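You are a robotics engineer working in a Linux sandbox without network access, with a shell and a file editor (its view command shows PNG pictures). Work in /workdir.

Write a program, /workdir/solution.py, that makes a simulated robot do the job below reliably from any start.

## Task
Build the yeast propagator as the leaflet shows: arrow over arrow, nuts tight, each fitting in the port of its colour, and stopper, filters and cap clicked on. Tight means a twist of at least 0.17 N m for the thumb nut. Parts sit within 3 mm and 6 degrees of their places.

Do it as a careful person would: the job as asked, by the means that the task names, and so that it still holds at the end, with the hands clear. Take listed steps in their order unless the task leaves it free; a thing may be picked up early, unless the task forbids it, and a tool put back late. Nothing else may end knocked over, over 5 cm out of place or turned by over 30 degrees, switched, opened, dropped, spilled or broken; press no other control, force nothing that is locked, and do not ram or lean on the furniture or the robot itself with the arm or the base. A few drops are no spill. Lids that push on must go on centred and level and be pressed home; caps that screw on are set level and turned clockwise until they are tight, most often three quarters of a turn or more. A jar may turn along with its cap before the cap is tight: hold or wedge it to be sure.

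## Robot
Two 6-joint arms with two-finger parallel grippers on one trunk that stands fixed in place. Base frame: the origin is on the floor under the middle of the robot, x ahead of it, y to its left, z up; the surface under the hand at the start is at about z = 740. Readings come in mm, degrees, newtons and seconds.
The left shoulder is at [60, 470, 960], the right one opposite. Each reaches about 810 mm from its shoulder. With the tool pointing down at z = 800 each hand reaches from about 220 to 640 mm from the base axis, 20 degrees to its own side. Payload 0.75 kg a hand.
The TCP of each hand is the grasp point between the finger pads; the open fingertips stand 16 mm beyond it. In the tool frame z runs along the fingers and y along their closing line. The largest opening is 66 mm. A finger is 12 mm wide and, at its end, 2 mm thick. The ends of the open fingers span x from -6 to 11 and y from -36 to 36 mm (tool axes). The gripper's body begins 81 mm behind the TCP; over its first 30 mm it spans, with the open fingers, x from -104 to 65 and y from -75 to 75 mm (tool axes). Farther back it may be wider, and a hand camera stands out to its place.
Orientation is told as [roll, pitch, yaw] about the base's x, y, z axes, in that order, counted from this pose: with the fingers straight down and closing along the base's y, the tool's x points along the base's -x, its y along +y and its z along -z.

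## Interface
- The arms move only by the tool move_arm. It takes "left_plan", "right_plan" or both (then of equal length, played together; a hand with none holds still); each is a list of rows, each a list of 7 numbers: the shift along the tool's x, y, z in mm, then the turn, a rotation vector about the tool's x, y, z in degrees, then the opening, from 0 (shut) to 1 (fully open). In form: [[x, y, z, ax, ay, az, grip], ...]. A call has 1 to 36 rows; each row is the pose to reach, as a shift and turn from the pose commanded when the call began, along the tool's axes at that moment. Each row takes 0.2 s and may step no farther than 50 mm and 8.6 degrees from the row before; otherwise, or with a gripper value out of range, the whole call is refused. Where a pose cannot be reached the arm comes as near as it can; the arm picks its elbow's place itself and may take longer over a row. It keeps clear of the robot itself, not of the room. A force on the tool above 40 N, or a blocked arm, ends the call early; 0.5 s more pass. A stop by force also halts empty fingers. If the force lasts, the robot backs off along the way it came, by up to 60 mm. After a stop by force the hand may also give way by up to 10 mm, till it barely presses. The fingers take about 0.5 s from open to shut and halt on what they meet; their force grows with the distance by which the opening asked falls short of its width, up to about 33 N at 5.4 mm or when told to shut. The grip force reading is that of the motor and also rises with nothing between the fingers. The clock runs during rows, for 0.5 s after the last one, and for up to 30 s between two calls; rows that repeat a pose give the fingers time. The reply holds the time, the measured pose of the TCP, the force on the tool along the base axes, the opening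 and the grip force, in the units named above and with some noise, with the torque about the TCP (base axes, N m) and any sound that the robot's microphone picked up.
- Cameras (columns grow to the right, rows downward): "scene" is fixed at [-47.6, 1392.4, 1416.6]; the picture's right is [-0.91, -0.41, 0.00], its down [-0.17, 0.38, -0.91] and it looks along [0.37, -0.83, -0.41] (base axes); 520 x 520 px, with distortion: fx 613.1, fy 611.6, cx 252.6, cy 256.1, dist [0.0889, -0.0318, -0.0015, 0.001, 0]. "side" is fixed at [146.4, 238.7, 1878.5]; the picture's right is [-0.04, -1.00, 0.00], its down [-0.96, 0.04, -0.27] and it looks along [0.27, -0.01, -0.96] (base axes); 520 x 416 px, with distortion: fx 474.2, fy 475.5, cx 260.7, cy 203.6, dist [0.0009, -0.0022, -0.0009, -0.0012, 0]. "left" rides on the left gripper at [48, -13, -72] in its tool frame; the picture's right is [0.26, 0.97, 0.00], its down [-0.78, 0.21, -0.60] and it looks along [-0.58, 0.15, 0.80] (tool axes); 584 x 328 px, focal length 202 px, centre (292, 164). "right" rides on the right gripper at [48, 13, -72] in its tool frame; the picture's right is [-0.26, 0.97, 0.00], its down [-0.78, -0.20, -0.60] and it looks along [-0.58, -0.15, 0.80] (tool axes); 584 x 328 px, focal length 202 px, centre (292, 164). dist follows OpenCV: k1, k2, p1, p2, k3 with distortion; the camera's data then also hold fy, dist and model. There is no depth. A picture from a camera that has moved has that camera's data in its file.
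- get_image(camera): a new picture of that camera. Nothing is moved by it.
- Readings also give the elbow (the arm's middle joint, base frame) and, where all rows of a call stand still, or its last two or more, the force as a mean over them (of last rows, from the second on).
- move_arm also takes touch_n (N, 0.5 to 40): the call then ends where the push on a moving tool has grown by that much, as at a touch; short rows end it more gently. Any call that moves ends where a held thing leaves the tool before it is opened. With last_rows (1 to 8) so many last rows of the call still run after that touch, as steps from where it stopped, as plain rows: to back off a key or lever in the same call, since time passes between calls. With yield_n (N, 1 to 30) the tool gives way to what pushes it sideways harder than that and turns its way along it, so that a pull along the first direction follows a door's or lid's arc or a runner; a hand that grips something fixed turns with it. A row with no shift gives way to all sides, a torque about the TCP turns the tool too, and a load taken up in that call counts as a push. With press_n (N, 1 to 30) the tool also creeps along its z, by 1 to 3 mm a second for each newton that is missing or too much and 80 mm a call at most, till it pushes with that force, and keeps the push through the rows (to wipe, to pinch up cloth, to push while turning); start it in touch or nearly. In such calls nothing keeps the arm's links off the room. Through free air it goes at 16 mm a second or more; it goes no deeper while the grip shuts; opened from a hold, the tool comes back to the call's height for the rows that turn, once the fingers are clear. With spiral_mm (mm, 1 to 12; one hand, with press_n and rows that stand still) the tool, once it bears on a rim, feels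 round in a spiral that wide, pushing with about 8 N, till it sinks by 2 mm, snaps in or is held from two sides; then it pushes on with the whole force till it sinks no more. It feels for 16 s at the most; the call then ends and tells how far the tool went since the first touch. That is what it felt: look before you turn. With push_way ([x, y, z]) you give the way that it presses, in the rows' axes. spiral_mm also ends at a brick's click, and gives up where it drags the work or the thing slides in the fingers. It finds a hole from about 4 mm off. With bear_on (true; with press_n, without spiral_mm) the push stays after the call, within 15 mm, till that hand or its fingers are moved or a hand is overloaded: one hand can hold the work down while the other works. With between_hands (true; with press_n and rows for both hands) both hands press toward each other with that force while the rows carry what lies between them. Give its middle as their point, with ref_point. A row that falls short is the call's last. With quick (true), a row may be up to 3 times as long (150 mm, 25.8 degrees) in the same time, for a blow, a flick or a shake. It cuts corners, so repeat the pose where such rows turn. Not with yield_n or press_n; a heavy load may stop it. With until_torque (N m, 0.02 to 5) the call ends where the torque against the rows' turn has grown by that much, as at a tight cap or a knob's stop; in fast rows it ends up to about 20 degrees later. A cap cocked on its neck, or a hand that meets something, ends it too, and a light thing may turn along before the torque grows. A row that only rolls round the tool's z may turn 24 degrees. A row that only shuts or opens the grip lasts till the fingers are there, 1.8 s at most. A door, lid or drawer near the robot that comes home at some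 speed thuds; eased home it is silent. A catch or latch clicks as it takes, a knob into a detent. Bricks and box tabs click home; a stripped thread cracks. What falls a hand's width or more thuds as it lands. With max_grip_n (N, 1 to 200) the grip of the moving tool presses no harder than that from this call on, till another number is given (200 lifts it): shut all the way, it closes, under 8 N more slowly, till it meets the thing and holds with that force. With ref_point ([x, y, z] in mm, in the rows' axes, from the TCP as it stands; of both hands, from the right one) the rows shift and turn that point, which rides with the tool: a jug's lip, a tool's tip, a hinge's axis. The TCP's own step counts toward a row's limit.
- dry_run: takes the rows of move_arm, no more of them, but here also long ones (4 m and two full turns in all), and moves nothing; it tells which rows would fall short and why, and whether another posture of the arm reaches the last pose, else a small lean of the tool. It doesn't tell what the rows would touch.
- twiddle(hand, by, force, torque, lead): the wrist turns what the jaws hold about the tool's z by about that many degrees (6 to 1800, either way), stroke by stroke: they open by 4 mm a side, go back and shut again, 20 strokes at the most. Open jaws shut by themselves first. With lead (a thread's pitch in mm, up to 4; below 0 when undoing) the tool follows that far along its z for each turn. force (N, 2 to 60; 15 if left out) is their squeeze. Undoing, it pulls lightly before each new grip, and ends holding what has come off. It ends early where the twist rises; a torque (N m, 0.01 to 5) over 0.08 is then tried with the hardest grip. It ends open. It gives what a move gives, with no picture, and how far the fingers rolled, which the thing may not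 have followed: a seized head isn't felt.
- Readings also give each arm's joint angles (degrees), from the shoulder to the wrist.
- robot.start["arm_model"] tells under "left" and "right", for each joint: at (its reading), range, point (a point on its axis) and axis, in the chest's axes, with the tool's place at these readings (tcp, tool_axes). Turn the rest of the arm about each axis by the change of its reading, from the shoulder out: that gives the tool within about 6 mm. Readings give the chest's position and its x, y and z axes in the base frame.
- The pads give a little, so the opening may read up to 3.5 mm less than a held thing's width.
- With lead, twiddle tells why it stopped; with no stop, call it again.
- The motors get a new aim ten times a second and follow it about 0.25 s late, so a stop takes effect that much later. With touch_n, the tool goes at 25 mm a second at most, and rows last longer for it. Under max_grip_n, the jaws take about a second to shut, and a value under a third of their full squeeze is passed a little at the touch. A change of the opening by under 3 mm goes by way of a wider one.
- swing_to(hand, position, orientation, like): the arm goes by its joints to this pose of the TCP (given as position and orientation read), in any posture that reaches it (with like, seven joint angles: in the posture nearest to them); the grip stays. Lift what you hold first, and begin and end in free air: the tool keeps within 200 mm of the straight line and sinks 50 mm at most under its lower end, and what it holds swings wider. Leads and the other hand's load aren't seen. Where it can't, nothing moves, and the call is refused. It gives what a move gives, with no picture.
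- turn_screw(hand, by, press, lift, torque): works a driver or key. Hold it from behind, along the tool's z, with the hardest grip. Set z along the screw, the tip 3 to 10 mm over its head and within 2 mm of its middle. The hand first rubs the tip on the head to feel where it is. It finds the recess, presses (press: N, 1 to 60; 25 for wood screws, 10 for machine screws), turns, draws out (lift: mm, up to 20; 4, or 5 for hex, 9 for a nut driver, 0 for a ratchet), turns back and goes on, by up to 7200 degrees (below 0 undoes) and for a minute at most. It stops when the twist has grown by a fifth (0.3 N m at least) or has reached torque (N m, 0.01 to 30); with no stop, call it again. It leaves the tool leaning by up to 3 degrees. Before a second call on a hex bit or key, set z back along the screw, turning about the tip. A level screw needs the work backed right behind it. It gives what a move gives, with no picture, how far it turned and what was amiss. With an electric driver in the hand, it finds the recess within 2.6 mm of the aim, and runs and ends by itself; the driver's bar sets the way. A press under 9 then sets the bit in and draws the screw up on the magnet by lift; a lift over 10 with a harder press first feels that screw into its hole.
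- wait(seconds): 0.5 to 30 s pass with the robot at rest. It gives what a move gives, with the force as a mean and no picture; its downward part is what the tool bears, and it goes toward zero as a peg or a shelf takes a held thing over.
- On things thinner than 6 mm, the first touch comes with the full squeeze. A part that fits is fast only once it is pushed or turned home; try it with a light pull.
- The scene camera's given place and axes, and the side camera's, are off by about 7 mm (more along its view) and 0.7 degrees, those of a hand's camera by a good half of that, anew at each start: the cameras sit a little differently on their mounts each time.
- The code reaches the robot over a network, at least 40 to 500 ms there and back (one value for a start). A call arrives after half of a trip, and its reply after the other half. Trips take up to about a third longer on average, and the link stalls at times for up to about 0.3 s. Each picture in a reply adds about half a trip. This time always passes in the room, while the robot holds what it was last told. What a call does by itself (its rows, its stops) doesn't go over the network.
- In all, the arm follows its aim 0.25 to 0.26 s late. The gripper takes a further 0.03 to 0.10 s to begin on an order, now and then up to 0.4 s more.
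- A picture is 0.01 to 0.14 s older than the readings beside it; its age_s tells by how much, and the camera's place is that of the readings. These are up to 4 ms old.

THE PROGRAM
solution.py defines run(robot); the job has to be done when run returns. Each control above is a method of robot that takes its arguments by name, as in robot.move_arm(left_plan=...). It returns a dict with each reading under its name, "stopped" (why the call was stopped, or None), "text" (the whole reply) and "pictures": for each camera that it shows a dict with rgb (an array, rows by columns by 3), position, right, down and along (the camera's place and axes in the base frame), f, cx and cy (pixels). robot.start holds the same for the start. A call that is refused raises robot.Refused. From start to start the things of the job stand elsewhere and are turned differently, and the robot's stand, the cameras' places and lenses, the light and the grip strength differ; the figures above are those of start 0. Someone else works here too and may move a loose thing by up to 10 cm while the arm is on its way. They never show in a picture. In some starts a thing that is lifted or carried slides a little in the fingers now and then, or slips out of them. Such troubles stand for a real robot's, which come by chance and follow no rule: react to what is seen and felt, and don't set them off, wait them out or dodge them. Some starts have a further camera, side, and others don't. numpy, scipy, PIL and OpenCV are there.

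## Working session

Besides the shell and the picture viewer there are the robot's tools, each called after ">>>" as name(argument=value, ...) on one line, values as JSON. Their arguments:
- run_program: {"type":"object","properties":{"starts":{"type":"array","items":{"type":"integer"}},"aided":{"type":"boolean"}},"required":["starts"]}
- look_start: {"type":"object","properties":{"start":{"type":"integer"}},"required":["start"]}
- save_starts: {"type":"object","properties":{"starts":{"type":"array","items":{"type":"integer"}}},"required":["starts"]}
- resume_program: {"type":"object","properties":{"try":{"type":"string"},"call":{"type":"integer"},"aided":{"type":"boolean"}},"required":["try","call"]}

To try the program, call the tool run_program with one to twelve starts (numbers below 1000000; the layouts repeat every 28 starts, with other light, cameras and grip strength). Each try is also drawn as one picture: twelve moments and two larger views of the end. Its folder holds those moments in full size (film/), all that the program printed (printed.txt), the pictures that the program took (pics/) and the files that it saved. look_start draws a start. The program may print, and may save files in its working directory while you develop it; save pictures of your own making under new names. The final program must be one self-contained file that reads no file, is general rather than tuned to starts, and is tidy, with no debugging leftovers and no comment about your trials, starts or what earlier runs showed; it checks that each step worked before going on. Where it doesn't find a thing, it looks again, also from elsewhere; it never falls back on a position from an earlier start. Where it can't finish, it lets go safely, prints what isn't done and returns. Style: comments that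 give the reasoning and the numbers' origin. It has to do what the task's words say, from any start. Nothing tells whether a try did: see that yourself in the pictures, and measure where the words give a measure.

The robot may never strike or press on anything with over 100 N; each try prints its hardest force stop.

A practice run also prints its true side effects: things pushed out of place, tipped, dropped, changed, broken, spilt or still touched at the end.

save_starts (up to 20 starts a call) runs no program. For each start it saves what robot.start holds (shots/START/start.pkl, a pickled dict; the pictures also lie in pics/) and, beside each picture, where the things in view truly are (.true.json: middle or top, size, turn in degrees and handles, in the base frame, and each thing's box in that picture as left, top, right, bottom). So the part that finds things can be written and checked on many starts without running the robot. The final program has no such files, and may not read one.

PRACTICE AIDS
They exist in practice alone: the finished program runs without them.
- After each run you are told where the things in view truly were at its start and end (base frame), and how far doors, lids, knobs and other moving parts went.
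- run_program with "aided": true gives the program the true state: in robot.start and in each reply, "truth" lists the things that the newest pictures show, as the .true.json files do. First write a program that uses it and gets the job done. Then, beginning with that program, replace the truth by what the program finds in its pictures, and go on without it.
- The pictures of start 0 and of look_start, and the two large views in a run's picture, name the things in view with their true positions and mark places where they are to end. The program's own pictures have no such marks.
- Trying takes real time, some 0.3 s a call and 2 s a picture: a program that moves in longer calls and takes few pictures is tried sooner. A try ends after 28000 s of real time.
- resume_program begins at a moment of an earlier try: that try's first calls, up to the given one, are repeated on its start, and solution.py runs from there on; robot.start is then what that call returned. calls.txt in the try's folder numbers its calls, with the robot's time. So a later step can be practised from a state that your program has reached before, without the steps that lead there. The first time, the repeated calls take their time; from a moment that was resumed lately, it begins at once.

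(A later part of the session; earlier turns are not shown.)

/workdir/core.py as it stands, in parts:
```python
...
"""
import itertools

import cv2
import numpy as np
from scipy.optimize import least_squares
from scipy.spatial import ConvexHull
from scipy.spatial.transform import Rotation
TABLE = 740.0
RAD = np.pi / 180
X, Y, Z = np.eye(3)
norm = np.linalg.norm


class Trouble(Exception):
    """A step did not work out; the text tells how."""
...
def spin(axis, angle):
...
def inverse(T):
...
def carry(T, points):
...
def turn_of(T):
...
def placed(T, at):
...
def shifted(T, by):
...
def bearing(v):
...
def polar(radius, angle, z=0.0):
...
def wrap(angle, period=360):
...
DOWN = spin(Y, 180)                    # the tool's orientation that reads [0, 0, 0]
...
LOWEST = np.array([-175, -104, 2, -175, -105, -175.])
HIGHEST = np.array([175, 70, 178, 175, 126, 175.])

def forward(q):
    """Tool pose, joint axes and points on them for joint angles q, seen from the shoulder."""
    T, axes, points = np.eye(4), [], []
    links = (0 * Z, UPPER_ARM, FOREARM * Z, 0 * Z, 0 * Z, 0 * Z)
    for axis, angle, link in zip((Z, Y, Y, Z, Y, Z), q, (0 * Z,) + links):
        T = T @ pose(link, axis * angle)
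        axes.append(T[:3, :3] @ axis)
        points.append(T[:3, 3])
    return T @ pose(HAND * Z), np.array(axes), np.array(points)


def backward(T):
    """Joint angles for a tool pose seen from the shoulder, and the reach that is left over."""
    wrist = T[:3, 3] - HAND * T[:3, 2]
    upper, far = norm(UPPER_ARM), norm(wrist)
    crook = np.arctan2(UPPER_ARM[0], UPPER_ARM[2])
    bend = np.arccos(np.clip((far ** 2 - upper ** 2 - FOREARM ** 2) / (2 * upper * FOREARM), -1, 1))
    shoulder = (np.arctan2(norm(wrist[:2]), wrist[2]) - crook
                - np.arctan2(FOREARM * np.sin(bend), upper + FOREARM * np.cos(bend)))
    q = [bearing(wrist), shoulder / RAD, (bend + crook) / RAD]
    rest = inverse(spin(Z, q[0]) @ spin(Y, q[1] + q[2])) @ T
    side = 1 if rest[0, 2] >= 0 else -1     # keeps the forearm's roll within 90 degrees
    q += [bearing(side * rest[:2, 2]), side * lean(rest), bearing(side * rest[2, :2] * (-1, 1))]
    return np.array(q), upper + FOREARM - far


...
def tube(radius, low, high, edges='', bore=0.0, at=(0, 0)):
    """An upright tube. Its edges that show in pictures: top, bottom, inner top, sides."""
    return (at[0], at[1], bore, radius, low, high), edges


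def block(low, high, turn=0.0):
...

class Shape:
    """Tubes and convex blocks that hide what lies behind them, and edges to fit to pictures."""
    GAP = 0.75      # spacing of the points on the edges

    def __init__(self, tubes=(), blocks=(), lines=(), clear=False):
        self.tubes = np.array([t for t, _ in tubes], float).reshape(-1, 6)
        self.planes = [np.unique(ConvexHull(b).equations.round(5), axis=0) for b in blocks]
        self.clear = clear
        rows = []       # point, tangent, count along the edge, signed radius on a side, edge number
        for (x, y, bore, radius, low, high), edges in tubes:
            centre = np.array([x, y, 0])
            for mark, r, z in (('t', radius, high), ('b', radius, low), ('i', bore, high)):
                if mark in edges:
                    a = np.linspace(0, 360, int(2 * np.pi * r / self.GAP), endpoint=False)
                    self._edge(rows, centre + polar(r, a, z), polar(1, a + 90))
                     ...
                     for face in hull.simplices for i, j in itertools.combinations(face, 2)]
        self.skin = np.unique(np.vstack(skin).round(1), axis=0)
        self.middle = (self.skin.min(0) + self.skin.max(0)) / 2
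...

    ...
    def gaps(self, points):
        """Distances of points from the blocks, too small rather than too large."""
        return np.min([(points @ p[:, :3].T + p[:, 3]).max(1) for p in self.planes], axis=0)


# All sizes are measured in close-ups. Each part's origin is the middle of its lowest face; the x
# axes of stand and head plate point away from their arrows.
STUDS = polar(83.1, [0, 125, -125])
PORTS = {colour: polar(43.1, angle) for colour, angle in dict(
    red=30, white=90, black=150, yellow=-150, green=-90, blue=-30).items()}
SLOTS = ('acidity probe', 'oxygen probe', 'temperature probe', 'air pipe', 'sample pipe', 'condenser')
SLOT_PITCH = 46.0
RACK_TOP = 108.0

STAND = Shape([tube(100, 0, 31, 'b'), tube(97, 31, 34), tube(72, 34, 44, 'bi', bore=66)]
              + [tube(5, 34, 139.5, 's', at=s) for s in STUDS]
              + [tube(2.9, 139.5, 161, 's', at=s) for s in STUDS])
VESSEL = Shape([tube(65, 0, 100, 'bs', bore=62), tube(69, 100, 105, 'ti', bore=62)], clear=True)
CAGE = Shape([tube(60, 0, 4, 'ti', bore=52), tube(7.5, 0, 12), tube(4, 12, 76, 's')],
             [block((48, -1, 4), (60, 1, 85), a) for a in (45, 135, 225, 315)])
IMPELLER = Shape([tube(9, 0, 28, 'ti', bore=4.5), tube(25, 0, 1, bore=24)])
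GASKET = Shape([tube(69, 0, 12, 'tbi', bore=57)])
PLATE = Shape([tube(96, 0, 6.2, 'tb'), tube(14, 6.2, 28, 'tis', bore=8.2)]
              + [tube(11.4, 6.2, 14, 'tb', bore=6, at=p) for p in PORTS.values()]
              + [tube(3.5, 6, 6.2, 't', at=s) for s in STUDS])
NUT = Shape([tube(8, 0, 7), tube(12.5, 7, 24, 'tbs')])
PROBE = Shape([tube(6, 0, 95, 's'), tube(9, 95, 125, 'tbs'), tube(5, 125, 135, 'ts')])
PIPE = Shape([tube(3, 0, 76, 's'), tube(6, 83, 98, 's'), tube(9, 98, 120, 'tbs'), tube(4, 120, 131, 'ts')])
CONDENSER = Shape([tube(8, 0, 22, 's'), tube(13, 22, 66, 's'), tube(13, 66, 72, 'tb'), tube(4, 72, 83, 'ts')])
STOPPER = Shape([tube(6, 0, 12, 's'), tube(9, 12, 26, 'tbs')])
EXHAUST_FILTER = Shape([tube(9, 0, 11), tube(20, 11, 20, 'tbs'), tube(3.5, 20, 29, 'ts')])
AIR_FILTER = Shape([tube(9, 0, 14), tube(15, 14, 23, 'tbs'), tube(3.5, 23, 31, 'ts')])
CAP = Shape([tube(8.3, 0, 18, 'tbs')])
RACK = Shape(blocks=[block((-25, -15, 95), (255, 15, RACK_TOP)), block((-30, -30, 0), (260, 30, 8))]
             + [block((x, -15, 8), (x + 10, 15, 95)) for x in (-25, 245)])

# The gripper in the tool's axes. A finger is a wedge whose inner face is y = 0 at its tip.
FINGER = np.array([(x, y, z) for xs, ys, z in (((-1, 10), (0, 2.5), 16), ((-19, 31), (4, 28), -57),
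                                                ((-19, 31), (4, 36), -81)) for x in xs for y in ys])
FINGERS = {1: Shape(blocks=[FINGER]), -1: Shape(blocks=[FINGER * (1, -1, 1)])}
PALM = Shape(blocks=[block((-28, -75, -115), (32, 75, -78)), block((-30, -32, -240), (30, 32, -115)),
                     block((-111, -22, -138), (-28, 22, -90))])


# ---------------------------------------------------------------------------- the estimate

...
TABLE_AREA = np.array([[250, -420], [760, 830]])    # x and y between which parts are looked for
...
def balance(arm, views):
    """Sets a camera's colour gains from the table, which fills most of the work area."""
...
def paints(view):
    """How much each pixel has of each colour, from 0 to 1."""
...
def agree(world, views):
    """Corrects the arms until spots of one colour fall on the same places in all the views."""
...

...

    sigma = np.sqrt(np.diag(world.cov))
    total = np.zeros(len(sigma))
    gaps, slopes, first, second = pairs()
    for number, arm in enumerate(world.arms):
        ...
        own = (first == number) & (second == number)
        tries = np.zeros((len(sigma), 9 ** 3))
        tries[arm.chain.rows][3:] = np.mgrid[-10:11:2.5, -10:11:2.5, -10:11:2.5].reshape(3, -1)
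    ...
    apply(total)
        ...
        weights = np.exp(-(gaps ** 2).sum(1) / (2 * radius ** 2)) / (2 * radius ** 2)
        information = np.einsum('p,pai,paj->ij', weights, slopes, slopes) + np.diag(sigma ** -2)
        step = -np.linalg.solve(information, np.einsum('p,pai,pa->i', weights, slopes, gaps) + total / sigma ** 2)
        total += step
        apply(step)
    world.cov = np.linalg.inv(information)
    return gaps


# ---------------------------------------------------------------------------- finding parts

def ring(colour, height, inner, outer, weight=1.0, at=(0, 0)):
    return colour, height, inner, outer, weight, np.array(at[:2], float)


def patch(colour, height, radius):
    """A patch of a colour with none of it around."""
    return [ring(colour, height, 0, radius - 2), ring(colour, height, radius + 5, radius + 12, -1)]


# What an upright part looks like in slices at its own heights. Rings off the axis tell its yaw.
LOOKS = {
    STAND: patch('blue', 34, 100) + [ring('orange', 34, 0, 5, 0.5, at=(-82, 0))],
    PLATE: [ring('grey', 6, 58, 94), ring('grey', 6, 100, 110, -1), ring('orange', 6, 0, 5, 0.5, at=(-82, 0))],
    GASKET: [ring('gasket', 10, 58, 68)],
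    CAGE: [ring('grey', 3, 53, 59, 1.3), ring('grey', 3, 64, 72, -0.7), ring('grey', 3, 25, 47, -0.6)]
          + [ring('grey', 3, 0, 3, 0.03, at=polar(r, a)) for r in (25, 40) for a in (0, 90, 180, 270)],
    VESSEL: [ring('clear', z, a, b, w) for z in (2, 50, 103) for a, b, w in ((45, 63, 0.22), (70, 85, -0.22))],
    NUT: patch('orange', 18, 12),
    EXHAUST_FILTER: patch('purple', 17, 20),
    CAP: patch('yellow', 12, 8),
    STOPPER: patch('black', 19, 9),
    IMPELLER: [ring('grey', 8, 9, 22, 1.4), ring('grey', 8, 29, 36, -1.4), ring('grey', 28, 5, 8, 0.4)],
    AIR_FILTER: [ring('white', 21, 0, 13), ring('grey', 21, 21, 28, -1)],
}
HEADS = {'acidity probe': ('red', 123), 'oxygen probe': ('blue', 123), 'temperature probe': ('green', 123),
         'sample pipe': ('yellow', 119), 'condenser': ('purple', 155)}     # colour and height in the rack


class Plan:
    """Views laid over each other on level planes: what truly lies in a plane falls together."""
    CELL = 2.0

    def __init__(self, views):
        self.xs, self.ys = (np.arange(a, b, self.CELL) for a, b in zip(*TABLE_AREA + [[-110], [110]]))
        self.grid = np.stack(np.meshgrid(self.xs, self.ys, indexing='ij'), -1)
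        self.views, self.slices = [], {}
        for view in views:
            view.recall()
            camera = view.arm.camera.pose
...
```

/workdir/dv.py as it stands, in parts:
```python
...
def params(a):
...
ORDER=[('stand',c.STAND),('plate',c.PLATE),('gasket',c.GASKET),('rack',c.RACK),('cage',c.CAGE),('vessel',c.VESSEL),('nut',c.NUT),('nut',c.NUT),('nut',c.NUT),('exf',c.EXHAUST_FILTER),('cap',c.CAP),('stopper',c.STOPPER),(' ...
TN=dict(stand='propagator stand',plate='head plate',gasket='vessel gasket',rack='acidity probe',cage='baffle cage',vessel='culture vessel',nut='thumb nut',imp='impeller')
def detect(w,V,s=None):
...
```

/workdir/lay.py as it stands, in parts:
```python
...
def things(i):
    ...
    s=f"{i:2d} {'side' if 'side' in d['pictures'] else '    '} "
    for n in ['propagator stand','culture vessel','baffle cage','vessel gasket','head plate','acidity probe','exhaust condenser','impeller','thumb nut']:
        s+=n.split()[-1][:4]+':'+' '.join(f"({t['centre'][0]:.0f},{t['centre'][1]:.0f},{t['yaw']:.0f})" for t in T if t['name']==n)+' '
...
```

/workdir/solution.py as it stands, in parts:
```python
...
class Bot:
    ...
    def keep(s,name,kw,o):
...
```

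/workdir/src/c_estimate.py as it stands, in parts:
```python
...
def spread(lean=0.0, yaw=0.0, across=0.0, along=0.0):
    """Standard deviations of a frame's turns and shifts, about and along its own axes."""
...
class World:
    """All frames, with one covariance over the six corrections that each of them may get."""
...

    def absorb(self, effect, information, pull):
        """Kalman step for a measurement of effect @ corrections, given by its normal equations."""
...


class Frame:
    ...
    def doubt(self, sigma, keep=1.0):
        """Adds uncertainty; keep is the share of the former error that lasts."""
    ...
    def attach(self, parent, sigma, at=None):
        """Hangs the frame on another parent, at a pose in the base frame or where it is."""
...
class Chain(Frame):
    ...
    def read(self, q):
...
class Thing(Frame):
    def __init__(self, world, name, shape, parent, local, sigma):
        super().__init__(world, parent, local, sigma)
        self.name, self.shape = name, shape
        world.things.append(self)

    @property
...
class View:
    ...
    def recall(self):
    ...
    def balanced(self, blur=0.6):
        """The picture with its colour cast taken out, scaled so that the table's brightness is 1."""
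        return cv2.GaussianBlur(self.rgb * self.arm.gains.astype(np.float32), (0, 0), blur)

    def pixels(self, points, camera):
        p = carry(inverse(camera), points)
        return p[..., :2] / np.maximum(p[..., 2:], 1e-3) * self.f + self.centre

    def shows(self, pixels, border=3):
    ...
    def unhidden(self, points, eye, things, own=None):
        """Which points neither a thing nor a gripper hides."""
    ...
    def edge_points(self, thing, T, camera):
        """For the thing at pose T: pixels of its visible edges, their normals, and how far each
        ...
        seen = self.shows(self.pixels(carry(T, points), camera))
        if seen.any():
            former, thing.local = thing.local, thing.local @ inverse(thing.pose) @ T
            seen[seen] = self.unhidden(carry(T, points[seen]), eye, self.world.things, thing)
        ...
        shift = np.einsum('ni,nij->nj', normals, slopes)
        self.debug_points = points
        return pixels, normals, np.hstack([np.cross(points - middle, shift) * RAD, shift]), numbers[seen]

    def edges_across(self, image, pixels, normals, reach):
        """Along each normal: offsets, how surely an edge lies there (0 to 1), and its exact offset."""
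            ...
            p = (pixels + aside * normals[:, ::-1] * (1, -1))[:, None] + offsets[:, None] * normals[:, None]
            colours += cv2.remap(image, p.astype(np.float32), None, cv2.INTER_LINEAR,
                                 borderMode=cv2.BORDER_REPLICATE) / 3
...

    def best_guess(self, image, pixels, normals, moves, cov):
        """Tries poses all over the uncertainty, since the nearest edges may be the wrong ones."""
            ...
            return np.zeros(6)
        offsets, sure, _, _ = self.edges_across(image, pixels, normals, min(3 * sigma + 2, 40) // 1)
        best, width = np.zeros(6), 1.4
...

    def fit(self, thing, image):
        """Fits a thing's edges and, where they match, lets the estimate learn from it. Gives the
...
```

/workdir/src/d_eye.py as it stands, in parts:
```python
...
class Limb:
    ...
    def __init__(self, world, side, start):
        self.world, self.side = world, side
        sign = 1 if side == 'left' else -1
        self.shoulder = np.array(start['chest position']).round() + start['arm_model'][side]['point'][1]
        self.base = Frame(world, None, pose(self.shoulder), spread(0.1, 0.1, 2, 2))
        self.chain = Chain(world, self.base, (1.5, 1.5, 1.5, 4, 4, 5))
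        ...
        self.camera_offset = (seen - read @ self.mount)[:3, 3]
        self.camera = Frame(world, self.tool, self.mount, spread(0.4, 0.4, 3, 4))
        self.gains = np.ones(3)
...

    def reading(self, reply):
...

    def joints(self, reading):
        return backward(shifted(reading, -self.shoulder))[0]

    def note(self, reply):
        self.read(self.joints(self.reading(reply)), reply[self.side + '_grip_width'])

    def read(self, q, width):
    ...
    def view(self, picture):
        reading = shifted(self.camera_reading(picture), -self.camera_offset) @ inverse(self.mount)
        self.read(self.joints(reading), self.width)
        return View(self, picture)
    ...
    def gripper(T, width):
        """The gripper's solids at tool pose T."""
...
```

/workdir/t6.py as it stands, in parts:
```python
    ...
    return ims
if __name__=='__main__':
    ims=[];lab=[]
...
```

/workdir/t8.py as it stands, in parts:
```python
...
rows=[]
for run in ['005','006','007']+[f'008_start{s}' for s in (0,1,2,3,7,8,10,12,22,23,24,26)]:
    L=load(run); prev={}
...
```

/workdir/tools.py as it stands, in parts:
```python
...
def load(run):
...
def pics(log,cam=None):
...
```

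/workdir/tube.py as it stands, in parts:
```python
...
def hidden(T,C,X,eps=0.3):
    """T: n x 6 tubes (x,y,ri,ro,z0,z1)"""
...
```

View /workdir/v/a.png

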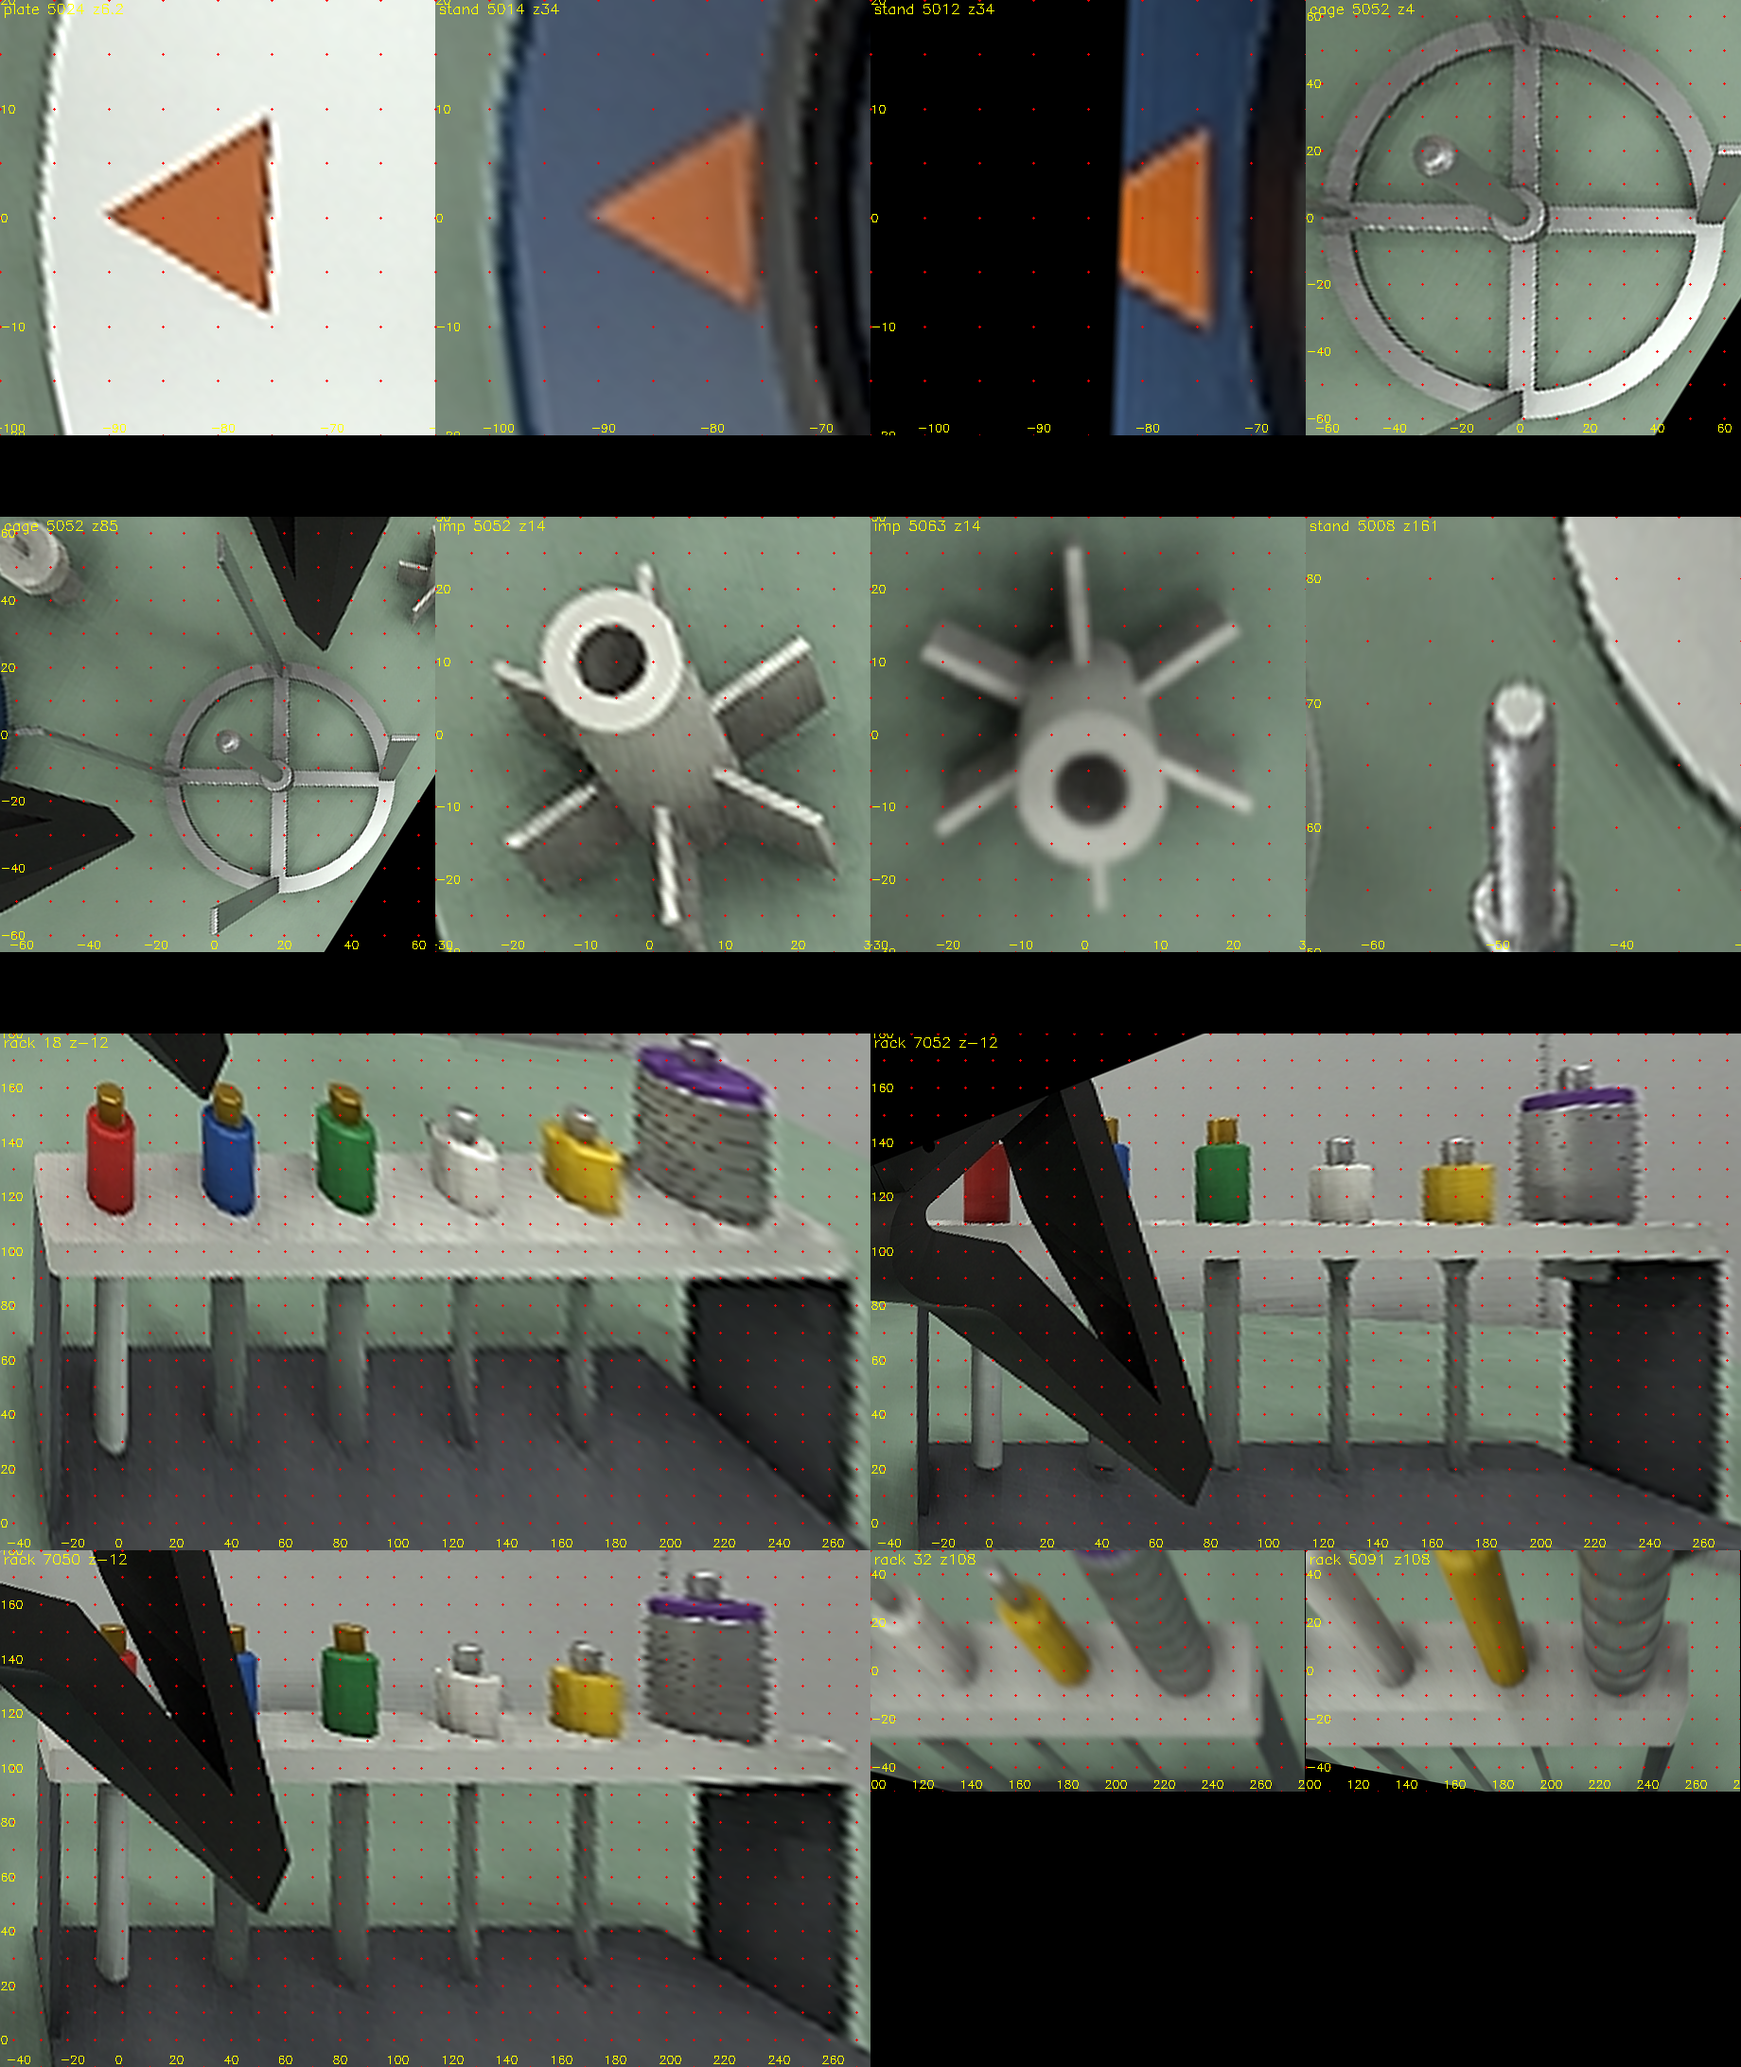

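```bash
cd /workdir && python - <<'EOF'
s=open('src/a_geometry.py').read()
s=s.replace("from scipy.optimize import least_squares\n","")
s=s.replace('''def backward(T):
    """Joint angles for a tool pose seen from the shoulder, and the reach that is left over."""''','''def backward(T, roll=0.0):
    """Joint angles for a tool pose seen from the shoulder, and the reach that is left over. Of the
    wrist's two postures it takes the one whose forearm roll is nearer to roll."""''')
s=s.replace("    side = 1 if rest[0, 2] >= 0 else -1     # keeps the forearm's roll within 90 degrees\n","    side = 1 if rest[:3, 2] @ polar(1, roll) >= 0 else -1\n")
s=s.replace('''def forward(q):''','''def hand(at, heading, tilt=0.0):
    """A tool pose with a level closing line. The fingers lean by tilt towards the heading."""
    return pose(at, Z * heading) @ spin(Y, -tilt) @ DOWN


def heading_of(T):
    return wrap(bearing(T[:3, 1]) - 90)


def forward(q):''')
open('src/a_geometry.py','w').write(s)

s=open('src/b_shapes.py').read()
i=s.index('# All sizes are measured')
s=s[:i]
s=s.replace('"""An upright tube. Its edges that show in pictures: top, bottom, inner top, sides."""','"""An upright tube. Edges that show in pictures: top, bottom, inner top, inner foot, sides."""')
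s=s.replace("(('t', radius, high), ('b', radius, low), ('i', bore, high))","(('t', radius, high), ('b', radius, low), ('i', bore, high), ('f', bore, low))")
s=s.replace('''class Shape:''','''def around(make, count):
    """What make(angle) gives, for count equal angles."""
    return [item for k in range(count) for item in make(360 * k / count)]


def arrow(z):
    corners = [(-90.3, 0, z), (-75.3, 9, z), (-75.3, -9, z)]
    return list(itertools.combinations(corners, 2))


class Shape:''')
s=s.replace("        self.skin = np.unique(np.vstack(skin).round(1), axis=0)","        self.skin = np.unique(np.vstack(skin + [self.edges[::8, :3]]).round(1), axis=0)")
s=s.replace('''        """Distances of points from the blocks, too small rather than too large."""
        return np.min([(points @ p[:, :3].T + p[:, 3]).max(1) for p in self.planes], axis=0)''','''        """Distances of points from the shape, too small rather than too large."""
        gaps = [(points @ p[:, :3].T + p[:, 3]).max(1) for p in self.planes]
        for x, y, bore, radius, low, high in self.tubes:
            r, z = norm(points[:, :2] - (x, y), axis=1), points[:, 2]
            gaps.append(np.max([r - radius, bore - r, z - high, low - z], axis=0))
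        return np.min(gaps, axis=0)''')
s+='''# All sizes are measured in close-ups. Each part's origin is the middle of its lowest face; the x
# axes of stand and head plate point away from their arrows.
STUDS = polar(83.1, [0, 125, -125])
PORTS = {colour: polar(43.1, angle) for colour, angle in dict(
    red=30, white=90, black=150, yellow=-150, green=-90, blue=-30).items()}
SLOT_PITCH = 46.0
RACK_TOP = 108.0

STAND = Shape([tube(100, 0, 32, 'tb'), tube(96, 32, 36), tube(72, 36, 44, 'tbf', bore=65.8)]
              + [tube(5, 36, 139.5, 's', at=s) for s in STUDS]
              + [tube(2.9, 139.5, 160, 's', at=s) for s in STUDS], lines=arrow(36))
VESSEL = Shape([tube(65, 0, 5), tube(65, 5, 100, 'fs', bore=62), tube(69, 100, 105, 'ti', bore=62)], clear=True)
CAGE = Shape([tube(60, 0, 4, 'ti', bore=52), tube(7.5, 0, 12), tube(4, 12, 76, 's')],
             around(lambda a: [block((52, -1, 4), (60, 1, 85), a)], 4),
             around(lambda a: [carry(spin(Z, a), [(9, y, 4), (51, y, 4)]) for y in (-3.7, 3.7)]
                    + [carry(spin(Z, a), [(60, 0, 10), (60, 0, 85)])], 4))
IMPELLER = Shape([tube(9, 0, 28, 'ti', bore=4.3)], around(lambda a: [block((9, -1, 0), (25, 1, 13.5), a)], 6),
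                 around(lambda a: [carry(spin(Z, a), [(10, y, 13.5), (25, y, 13.5)]) for y in (-1, 1)], 6))
GASKET = Shape([tube(61.5, 0, 8, 'f', bore=57), tube(69, 8, 12, 'ti', bore=57)])
PLATE = Shape([tube(96, 0, 6.2, 'tb'), tube(14, 6.2, 28, 'ts', bore=8.2)]
              + [tube(11.4, 6.2, 14, 'tb', bore=6, at=p) for p in PORTS.values()]
              + [tube(3.5, 6, 6.2, 't', at=s) for s in STUDS], lines=arrow(6.2))
NUT = Shape([tube(8, 0, 9.3), tube(12.5, 9.3, 24, 'tbs')])
PROBE = Shape([tube(6, 0, 95, 's'), tube(8.9, 95, 125, 'ts'), tube(5, 125, 135, 'ts')])
PIPE = Shape([tube(3, 0, 80, 's'), tube(6, 86, 98), tube(8.9, 98, 120, 'ts'), tube(4, 120, 131, 'ts')])
CONDENSER = Shape([tube(8, 0, 22, 's'), tube(13.2, 22, 66, 's'), tube(13, 66, 72.4, 'tb'), tube(4, 72.4, 83, 'ts')])
STOPPER = Shape([tube(5.7, 0, 11, 's'), tube(8.6, 11, 25.8, 'tbs')])
EXHAUST_FILTER = Shape([tube(8.8, 0, 18, 's'), tube(19, 18, 24, 'tbs'), tube(3.5, 26, 33.3, 'ts')])
AIR_FILTER = Shape([tube(8.8, 0, 18, 's'), tube(15, 18, 24, 'tbs'), tube(3.3, 26, 33.3, 's')])
CAP = Shape([tube(8.2, 0, 19.2, 'tbs')])
RACK = Shape(blocks=[block((-27, -18, 96), (257, 18, RACK_TOP)), block((-27, -33, 0), (257, 33, 6))]
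             + [block((x, -18, 6), (x + 5, 18, 96)) for x in (-27, 252)])

# The gripper in the tool's axes. A finger is a wedge whose inner face is y = 0 at its tip.
FINGER = [np.array([(x, y, z) for xs, ys, z in (((-1.3, 8.4), (0, 2), 16), ((-22, 21), (5, 27), -46))
                    for x in xs for y in ys]), block((-24, 5, -81), (32, 42, -46))]
FINGERS = {side: Shape(blocks=[b * (1, side, 1) for b in FINGER]) for side in (1, -1)}
PALM = Shape(blocks=[block((-28, -75, -115), (32, 75, -78)), block((-30, -32, -240), (30, 32, -115)),
                     block((-111, -22, -138), (-28, 22, -90))])
LENS = Shape(blocks=[block((32, -32, -111), (68, 32, -64))])
OPEN = 65.9
# The outline of the open fingers, as the hand's own camera sees it.
FINGERTIPS = Shape(lines=[(np.array(line) + OPEN / 2 * Y) * (1, side, 1) for side in (1, -1) for line in (
    [(8.38, 1.95, 16), (14.47, 15.06, -14)], [(-1.31, 0, 16), (-11.87, 2.88, -14)], [(-1.31, 0, 16), (8.38, 0, 16)])])
'''
open('src/b_shapes.py','w').write(s)

s=open('src/c_estimate.py').read()
s=s.replace('''    def absorb(self, effect''','''    def state(self):
        """All that fitting changes, so that a guess can be tried and taken back."""
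        return self.cov.copy(), [dict(vars(frame)) for frame in self.frames]

    def restore(self, state):
        self.cov = state[0].copy()
        for frame, values in zip(self.frames, state[1]):
            vars(frame).update(values)

    def absorb(self, effect''')
s=s.replace('''    def __init__(self, world, name, shape, parent, local, sigma):
        super().__init__(world, parent, local, sigma)
        self.name, self.shape = name, shape
        world.things.append(self)
''','''    """A frame with a shape. Its play is how far it may have moved without the program's doing."""

    def __init__(self, world, name, shape, parent, local, sigma):
        super().__init__(world, parent, local, sigma)
        self.name, self.shape, self.play = name, shape, spread()
''')
s=s.replace('''        return cv2.GaussianBlur(self.rgb * self.arm.gains.astype(np.float32), (0, 0), blur)''','''        return cv2.GaussianBlur(self.rgb * self.arm.gains.astype(np.float32), (0, 0), blur)

    @functools.cached_property
    def image(self):
        return self.balanced()''')
s=s.replace('''        if seen.any():
            former,''','''        if seen.any() and thing.shape is not FINGERTIPS:
            former,''')
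s=s.replace("        self.debug_points = points\n","        self.debug_points = points  # DEBUG\n")
s=s.replace("np.hstack([np.cross(points - middle, shift) * RAD, shift]), numbers[seen]","np.hstack([np.cross(points - middle, shift) * RAD, shift])")
s=s.replace("        self.debug_points = points  # DEBUG\n","        self.debug_points = points, numbers[seen]  # DEBUG\n")
s=s.replace("def edges_across(self, image, pixels","def edges_across(self, pixels").replace("cv2.remap(image,","cv2.remap(self.image,")
s=s.replace("def best_guess(self, image, pixels","def best_guess(self, pixels").replace("self.edges_across(image, ","self.edges_across(")
i=s.index("    def fit(self, thing, image):")
s=s[:i]+'''    def match(self, thing):
        """Fits a thing's edges. Gives the share of them that were found and the measurement for
        the estimate, or None where too little of the thing is in view."""
        camera, start, middle = self.arm.camera.pose, thing.pose, thing.middle
        effect = thing.effect(middle) - self.arm.camera.effect(middle)
        cov = effect @ self.world.cov @ effect.T
        step = np.zeros(6)
        for tolerance in (None, 1.2, 0.8):
            T = pose(middle + step[3:], step[:3]) @ shifted(start, -middle)
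            pixels, normals, moves = self.edge_points(thing, T, camera)
            if len(pixels) < 12:
                return None
            if tolerance is None:
                step = self.best_guess(pixels, normals, moves, cov)
                continue
            _, sure, exact, contrast = self.edges_across(pixels, normals, 3)
            pick = (np.sqrt(contrast) * (sure > 0) * np.exp(-0.5 * (exact / tolerance) ** 2)).argmax(1)
            sure, found = (a[np.arange(len(pick)), pick] for a in (sure, exact))
            found = found + moves @ step
            # Neighbouring points share their errors, so a thing counts as 40 points of 0.35 px at most.
            worth = min(0.5, 40 / len(pixels)) / 0.35 ** 2
            for _ in range(4):
                miss = found - moves @ step
                weights = sure / (1 + (miss / (0.6 * tolerance)) ** 2) ** 2
                information, pull = worth * (moves.T * weights) @ moves, worth * moves.T @ (weights * found)
                step = np.linalg.solve(np.eye(6) + cov @ information, cov @ pull)
        self.last = thing, pixels, miss, sure, moves, step  # DEBUG
        return np.mean(sure * (abs(miss) < 1.0)), effect, information, pull

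    def fit(self, thing, wary=False):
        """Lets the estimate learn from a thing's edges if they match, and gives their share. Where
        the thing matches clearly better within its play, it is taken to have moved."""
        found = self.match(thing)
        if found is None:
            return None
        if thing.play.any() and (wary or found[0] < 0.6):
            state = self.world.state()
            thing.doubt(thing.play)
            moved = self.match(thing)
            if moved is not None and moved[0] > max(found[0] + 0.12, MATCH + (0 if wary else 0.2)):
                log('moved', thing.name, round(found[0], 2), round(moved[0], 2), self.last[-1])  # DEBUG
                found = moved
            else:
                self.world.restore(state)
        if found[0] > MATCH:
            self.world.absorb(*found[1:])
        return found[0]

    def study(self, wary=()):
        """Fits the things in view, the largest in the picture first. Gives their shares."""
        camera, sizes = self.arm.camera.pose, {}
        for thing in self.world.things:
            ray = thing.middle - camera[:3, 3]
            if len(thing.shape.edges) and norm(ray) < 420 + thing.shape.size and ray @ camera[:3, 2] > -thing.shape.size:
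                sizes[thing] = thing.shape.size / norm(ray)
        shares = {thing: self.fit(thing, thing in wary) for thing in sorted(sizes, key=sizes.get, reverse=True)}
        return {thing: share for thing, share in shares.items() if share is not None}


MATCH = 0.42    # share of a thing's edges that must be found; on the bare table it is about 0.1
'''
open('src/c_estimate.py','w').write(s)
s=open('src/a_geometry.py').read()
s=s.replace("import itertools\n","import functools\nimport itertools\n")
s=s.replace("norm = np.linalg.norm\n","norm = np.linalg.norm\nlog = lambda *a: None  # DEBUG\n")
open('src/a_geometry.py','w').write(s)

s=open('src/d_eye.py').read()
s=s.replace("spread(0.4, 0.4, 3, 4))","spread(0.4, 0.4, 2.5, 6))\n        self.tips = Thing(world, 'fingertips', FINGERTIPS, self.tool, np.eye(4), spread(0.05, 0.05, 0.1, 0.2))")
s=s.replace('''    def joints(self, reading):
        return backward(shifted(reading, -self.shoulder))[0]

    def note(self, reply):
        self.read(self.joints(self.reading(reply)), reply[self.side + '_grip_width'])
''','''    def joints(self, reading, roll):
        return backward(shifted(reading, -self.shoulder), roll)[0]

    def note(self, reply):
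        roll = reply[self.side + '_joint angles'][4] * self.signs[4]
        self.read(self.joints(self.reading(reply), roll), reply[self.side + '_grip_width'])
''')
s=s.replace("self.read(self.joints(reading), self.width)","self.read(self.joints(reading, self.chain.q[3]), self.width)")
s=s.replace("        sign = 1 if side == 'left' else -1\n","        sign = 1 if side == 'left' else -1\n        self.signs = np.array([-sign, 1, 0, 1, -sign, 1, -sign])    # of the seven joint readings\n")
open('src/d_eye.py','w').write(s)
EOF
cat > build.py <<'EOF'
import glob,sys
def source(): return ''.join(open(f).read() for f in sorted(glob.glob('/workdir/src/[a-z]_*.py')))
def final(): return ''.join(l for l in source().splitlines(True) if '# DEBUG' not in l)
if __name__=='__main__':
    open('/workdir/core.py','w').write(source())
    if 'final' in sys.argv: open('/workdir/solution.py','w').write(final())
EOF
python - <<'EOF'
s=open('/workdir/src/e_find.py').read()
i=s.index("# ---------------------------------------------------------------------------- finding parts")
head=s[:i]
head=head.replace("    world.cov = np.linalg.inv(information)\n    return gaps\n","    world.cov = np.linalg.inv(information)\n")
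head=head.replace('''    sigma = np.sqrt(np.diag(world.cov))
    total = np.zeros(len(sigma))
''','''    prior = np.linalg.inv(world.cov + 1e-9 * np.eye(len(world.cov)))
    total = np.zeros(len(prior))
''').replace("tries = np.zeros((len(sigma), 9 ** 3))","tries = np.zeros((len(prior), 9 ** 3))").replace("+ np.diag(sigma ** -2)","+ prior").replace("+ total / sigma ** 2)","+ prior @ total)")
open('/workdir/src/e_find.py','w').write(head+'''# ---------------------------------------------------------------------------- finding parts

def ring(colour, height, inner, outer, weight=1.0, at=(0, 0)):
    return colour, height, inner, outer, weight, np.array(at[:2], float)


def patch(colour, height, radius):
    """A patch of a colour with none of it around."""
    return [ring(colour, height, 0, radius - 2), ring(colour, height, radius + 5, radius + 12, -1)]


# What an upright part looks like in slices at its own heights. Rings off the axis tell its yaw.
LOOKS = {
    STAND: [ring('blue', 36, 0, 60, 0.5), ring('blue', 36, 76, 96, 0.5), ring('blue', 36, 66, 72, -0.5),
            ring('blue', 36, 108, 116, -0.5), ring('orange', 36, 0, 5, 0.5, at=(-81, 0))],
    PLATE: [ring('grey', 6, 58, 94), ring('grey', 6, 100, 110, -1), ring('orange', 6, 0, 5, 0.5, at=(-81, 0))],
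    GASKET: [ring('gasket', 10, 58, 68)],
    CAGE: [ring('grey', 3, 53, 59, 1.3), ring('grey', 3, 64, 72, -0.7), ring('grey', 3, 25, 47, -0.6)]
          + [ring('grey', 3, 0, 3, 0.03, at=polar(r, a)) for r in (25, 40) for a in (0, 90, 180, 270)],
    VESSEL: [ring('clear', z, a, b, w) for z in (2, 50, 103) for a, b, w in ((45, 63, 0.22), (70, 85, -0.22))],
    NUT: patch('orange', 18, 12),
    EXHAUST_FILTER: patch('purple', 22, 19),
    CAP: patch('yellow', 12, 8),
    STOPPER: patch('black', 19, 9),
    IMPELLER: [ring('grey', 8, 9, 22, 1.4), ring('grey', 8, 29, 36, -1.4), ring('grey', 28, 5, 8, 0.4)]
              + [ring('grey', 10, 0, 2, 0.02, at=polar(20, a)) for a in range(0, 360, 60)],
    AIR_FILTER: [ring('white', 24, 0, 13), ring('grey', 24, 21, 28, -1)],
}


class Plan:
    """Views laid over each other on level planes: what truly lies in a plane falls together."""
    CELL = 2.0

    def __init__(self, views):
        self.xs, self.ys = (np.arange(a, b, self.CELL) for a, b in zip(*TABLE_AREA + [[-110], [110]]))
        self.grid = np.stack(np.meshgrid(self.xs, self.ys, indexing='ij'), -1)
        self.inside = ((self.grid > TABLE_AREA[0]) & (self.grid < TABLE_AREA[1])).all(-1)
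        self.views, self.layers, self.slices = views, [], {}
        for view in views:
            view.recall()
            camera = view.arm.camera.pose
            pixels = np.mgrid[1.5:view.limits[1]:4, 1.5:view.limits[0]:4][::-1].transpose(1, 2, 0)
            rays = np.dstack([(pixels - view.centre) / view.f, np.ones(pixels.shape[:2])]) @ camera[:3, :3].T
            rays /= norm(rays, axis=2, keepdims=True)
            free = view.unhidden(camera[:3, 3] + 130 * rays.reshape(-1, 3), camera[:3, 3], things=[])
            # Steep and near looks count most: they see the finest and are the least often hidden.
            worth = (free.reshape(rays.shape[:2]) * (-rays[..., 2]).clip(0) ** 3).astype(np.float32)
            worth = cv2.resize(cv2.erode(worth, np.ones((3, 3))), view.rgb.shape[1::-1])
            lens = np.array([[view.f, 0, view.centre[0]], [0, view.f, view.centre[1]], [0, 0, 1]])
            self.layers.append((lens @ inverse(camera)[:3], worth * (250 / (camera[2, 3] - TABLE)) ** 2, paints(view)))

    def slice(self, colour, height):
        """The mean share of a colour over the plane at a height above the table."""
        if (colour, height) not in self.slices:
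            total = np.zeros(self.grid.shape, np.float32)
            cells = np.array([[0, self.CELL, self.xs[0]], [self.CELL, 0, self.ys[0]], [0, 0, TABLE + height], [0, 0, 1]])
            for projection, worth, colours in self.layers:
                warp = projection @ cells
                ahead = warp[2, 1] * np.arange(len(self.xs))[:, None] + warp[2, 0] * np.arange(len(self.ys)) > -warp[2, 2]
                layer = np.dstack([colours[colour] * worth, worth]).astype(np.float32)
                cv2.add(total, cv2.warpPerspective(layer, warp, ahead.shape[::-1], flags=cv2.INTER_LINEAR | cv2.WARP_INVERSE_MAP),
                        total, ahead.view(np.uint8))
            self.slices[colour, height] = total[..., 0] / (total[..., 1] + 0.1)
        return self.slices[colour, height]

    def response(self, colour, height, inner, outer, weight):
        steps = np.arange(-(outer // self.CELL), outer // self.CELL + 1) * self.CELL
        radii = np.hypot(steps[:, None], steps)
        kernel = ((radii >= inner) & (radii <= outer)).astype(np.float32)
        return cv2.filter2D(self.slice(colour, height), -1, kernel * weight / kernel.sum())

    def guesses(self, looks, allowed):
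        """The best scores and poses for a part's looks among the allowed cells."""
        centred = sum(self.response(*r[:5]) for r in looks if not r[5].any())
        centred = np.where(allowed & self.inside, centred, -9)
        aside = [(self.response(*r[:5]), r[5]) for r in looks if r[5].any()]
        yaws, found = np.arange(-180, 180), []
        for _ in range(4):
            cell = np.unravel_index(centred.argmax(), centred.shape)
            scores = np.full(len(yaws), centred[cell])
            for response, at in aside:
                i, j = np.rint(cell + polar(norm(at), yaws + bearing(at))[:, :2] / self.CELL).astype(int).T
                scores += response[i.clip(0, len(self.xs) - 1), j.clip(0, len(self.ys) - 1)]
            scores = cv2.blur(np.tile(scores, 3)[None], (5, 1))[0, 360:720]
            found.append((scores.max(), pose((*self.grid[cell], TABLE), Z * yaws[scores.argmax()])))
            centred[norm(self.grid - self.grid[cell], axis=-1) < 15] = -9
        return [f for f in found if f[0] > max(f[0] for f in found) - 0.3]

    def free(self, shape, things):
        """The cells where a shape would not stand in one of the things."""
        allowed = np.ones(self.grid.shape[:2], bool)
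        radius = footprint(shape) if shape is not RACK else 10
        for thing in things:
            T = thing.pose
            if thing.shape is RACK:
                local = (self.grid - T[:2, 3]) @ T[:2, :2]
                allowed &= (abs(local - (115, 0)) > np.array([140, 25]) + radius - 8).any(-1)
            elif thing.parent is None:
                allowed &= norm(self.grid - thing.middle[:2], axis=-1) > footprint(thing.shape) + radius - 8
        return allowed

    def locate(self, thing, looks, riders=(), near=None):
        """Puts a thing where its colours are and its edges, or those of what rides on it, match
        best. Tells whether it is there."""
        world = thing.world
        others = [t for t in world.things if t is not thing]
        allowed = self.free(thing.shape, others)
        if near is not None:
            allowed &= norm(self.grid - near[:2], axis=-1) < 140
        turns = any(r[5].any() for r in looks)
        world.things = others + [thing] + [t for t in riders if t not in others]
        start, results = world.state(), []
        for score, T in self.guesses(looks, allowed):
            for yaw in (0, -6, 6) if thing.shape is STAND else (0,):    # pillars look alike
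                world.restore(start)
                thing.attach(None, spread(0, 3 * turns, 4, 0), T @ spin(Z, yaw))
                results.append((score, self.match(list(riders) or [thing]), world.state()))
        score, share, state = max(results, key=lambda r: r[0] + 2 * r[1])
        log('locate', thing.name, [(round(a, 2), round(b, 2)) for a, b, _ in results])  # DEBUG
        found = share > MATCH and score > (0.08 if thing.shape is VESSEL else 0.3)
        world.restore(state if found else start)
        if not found:
            world.things = others
        return found

    def match(self, things):
        """The mean share of edges that match in the views that show the things best."""
        points = np.vstack([carry(t.pose, t.shape.skin[::1 + len(t.shape.skin) // 40]) for t in things])
        others = [t for t in things[0].world.things if t not in things]
        merits = {}
        for view in self.views:
            view.recall()
            camera = view.arm.camera.pose
            shown = points[view.shows(view.pixels(points, camera))]
            if len(shown):
                merits[view] = (view.unhidden(shown, camera[:3, 3], others).sum()
                                / norm(points.mean(0) - camera[:3, 3]))
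        shares = []
        for view in sorted(merits, key=merits.get, reverse=True)[:4]:
            view.recall()
            for thing in things:
                found = view.match(thing)
                if found is not None:
                    shares.append(found[0])
                    view.world.absorb(*found[1:])
        return np.mean(shares) if shares else 0.0


def footprint(shape):
    return norm(shape.skin[:, :2], axis=1).max()
''')
EOF
cat > src/f_arm.py <<'EOF'


# ---------------------------------------------------------------------------- moving an arm

class Arm(Limb):
    """Moves the true tool. Every joint stays off its command by its sag and its friction, so the
    commands are worked out joint by joint, and the errors that remain are learnt."""
    STIFFNESS = np.array([43, 265, 227, 78, 37, 10.4]) * RAD    # N m a degree

    def __init__(self, rig, side):
        super().__init__(rig.world, side, rig.robot.start)
        self.rig = rig
        self.command = self.reading(rig.robot.start)
        self.opening = OPEN
        self.learnt = np.zeros((2, 6))
        self.held = None

    @property
    def pose(self):
        return self.tool.pose

    def azimuth(self, point):
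        return bearing(point - self.shoulder)

    def solve(self, T, roll=0.0):
        """The readings at which the true tool has the pose T, and the reach that is left over."""
        q, spare = backward(inverse(self.base.pose) @ T @ inverse(self.tool.local), roll)
        return q - self.chain.offsets, spare

    def reaches(self, T, spare=8):
        q, left = self.solve(T)
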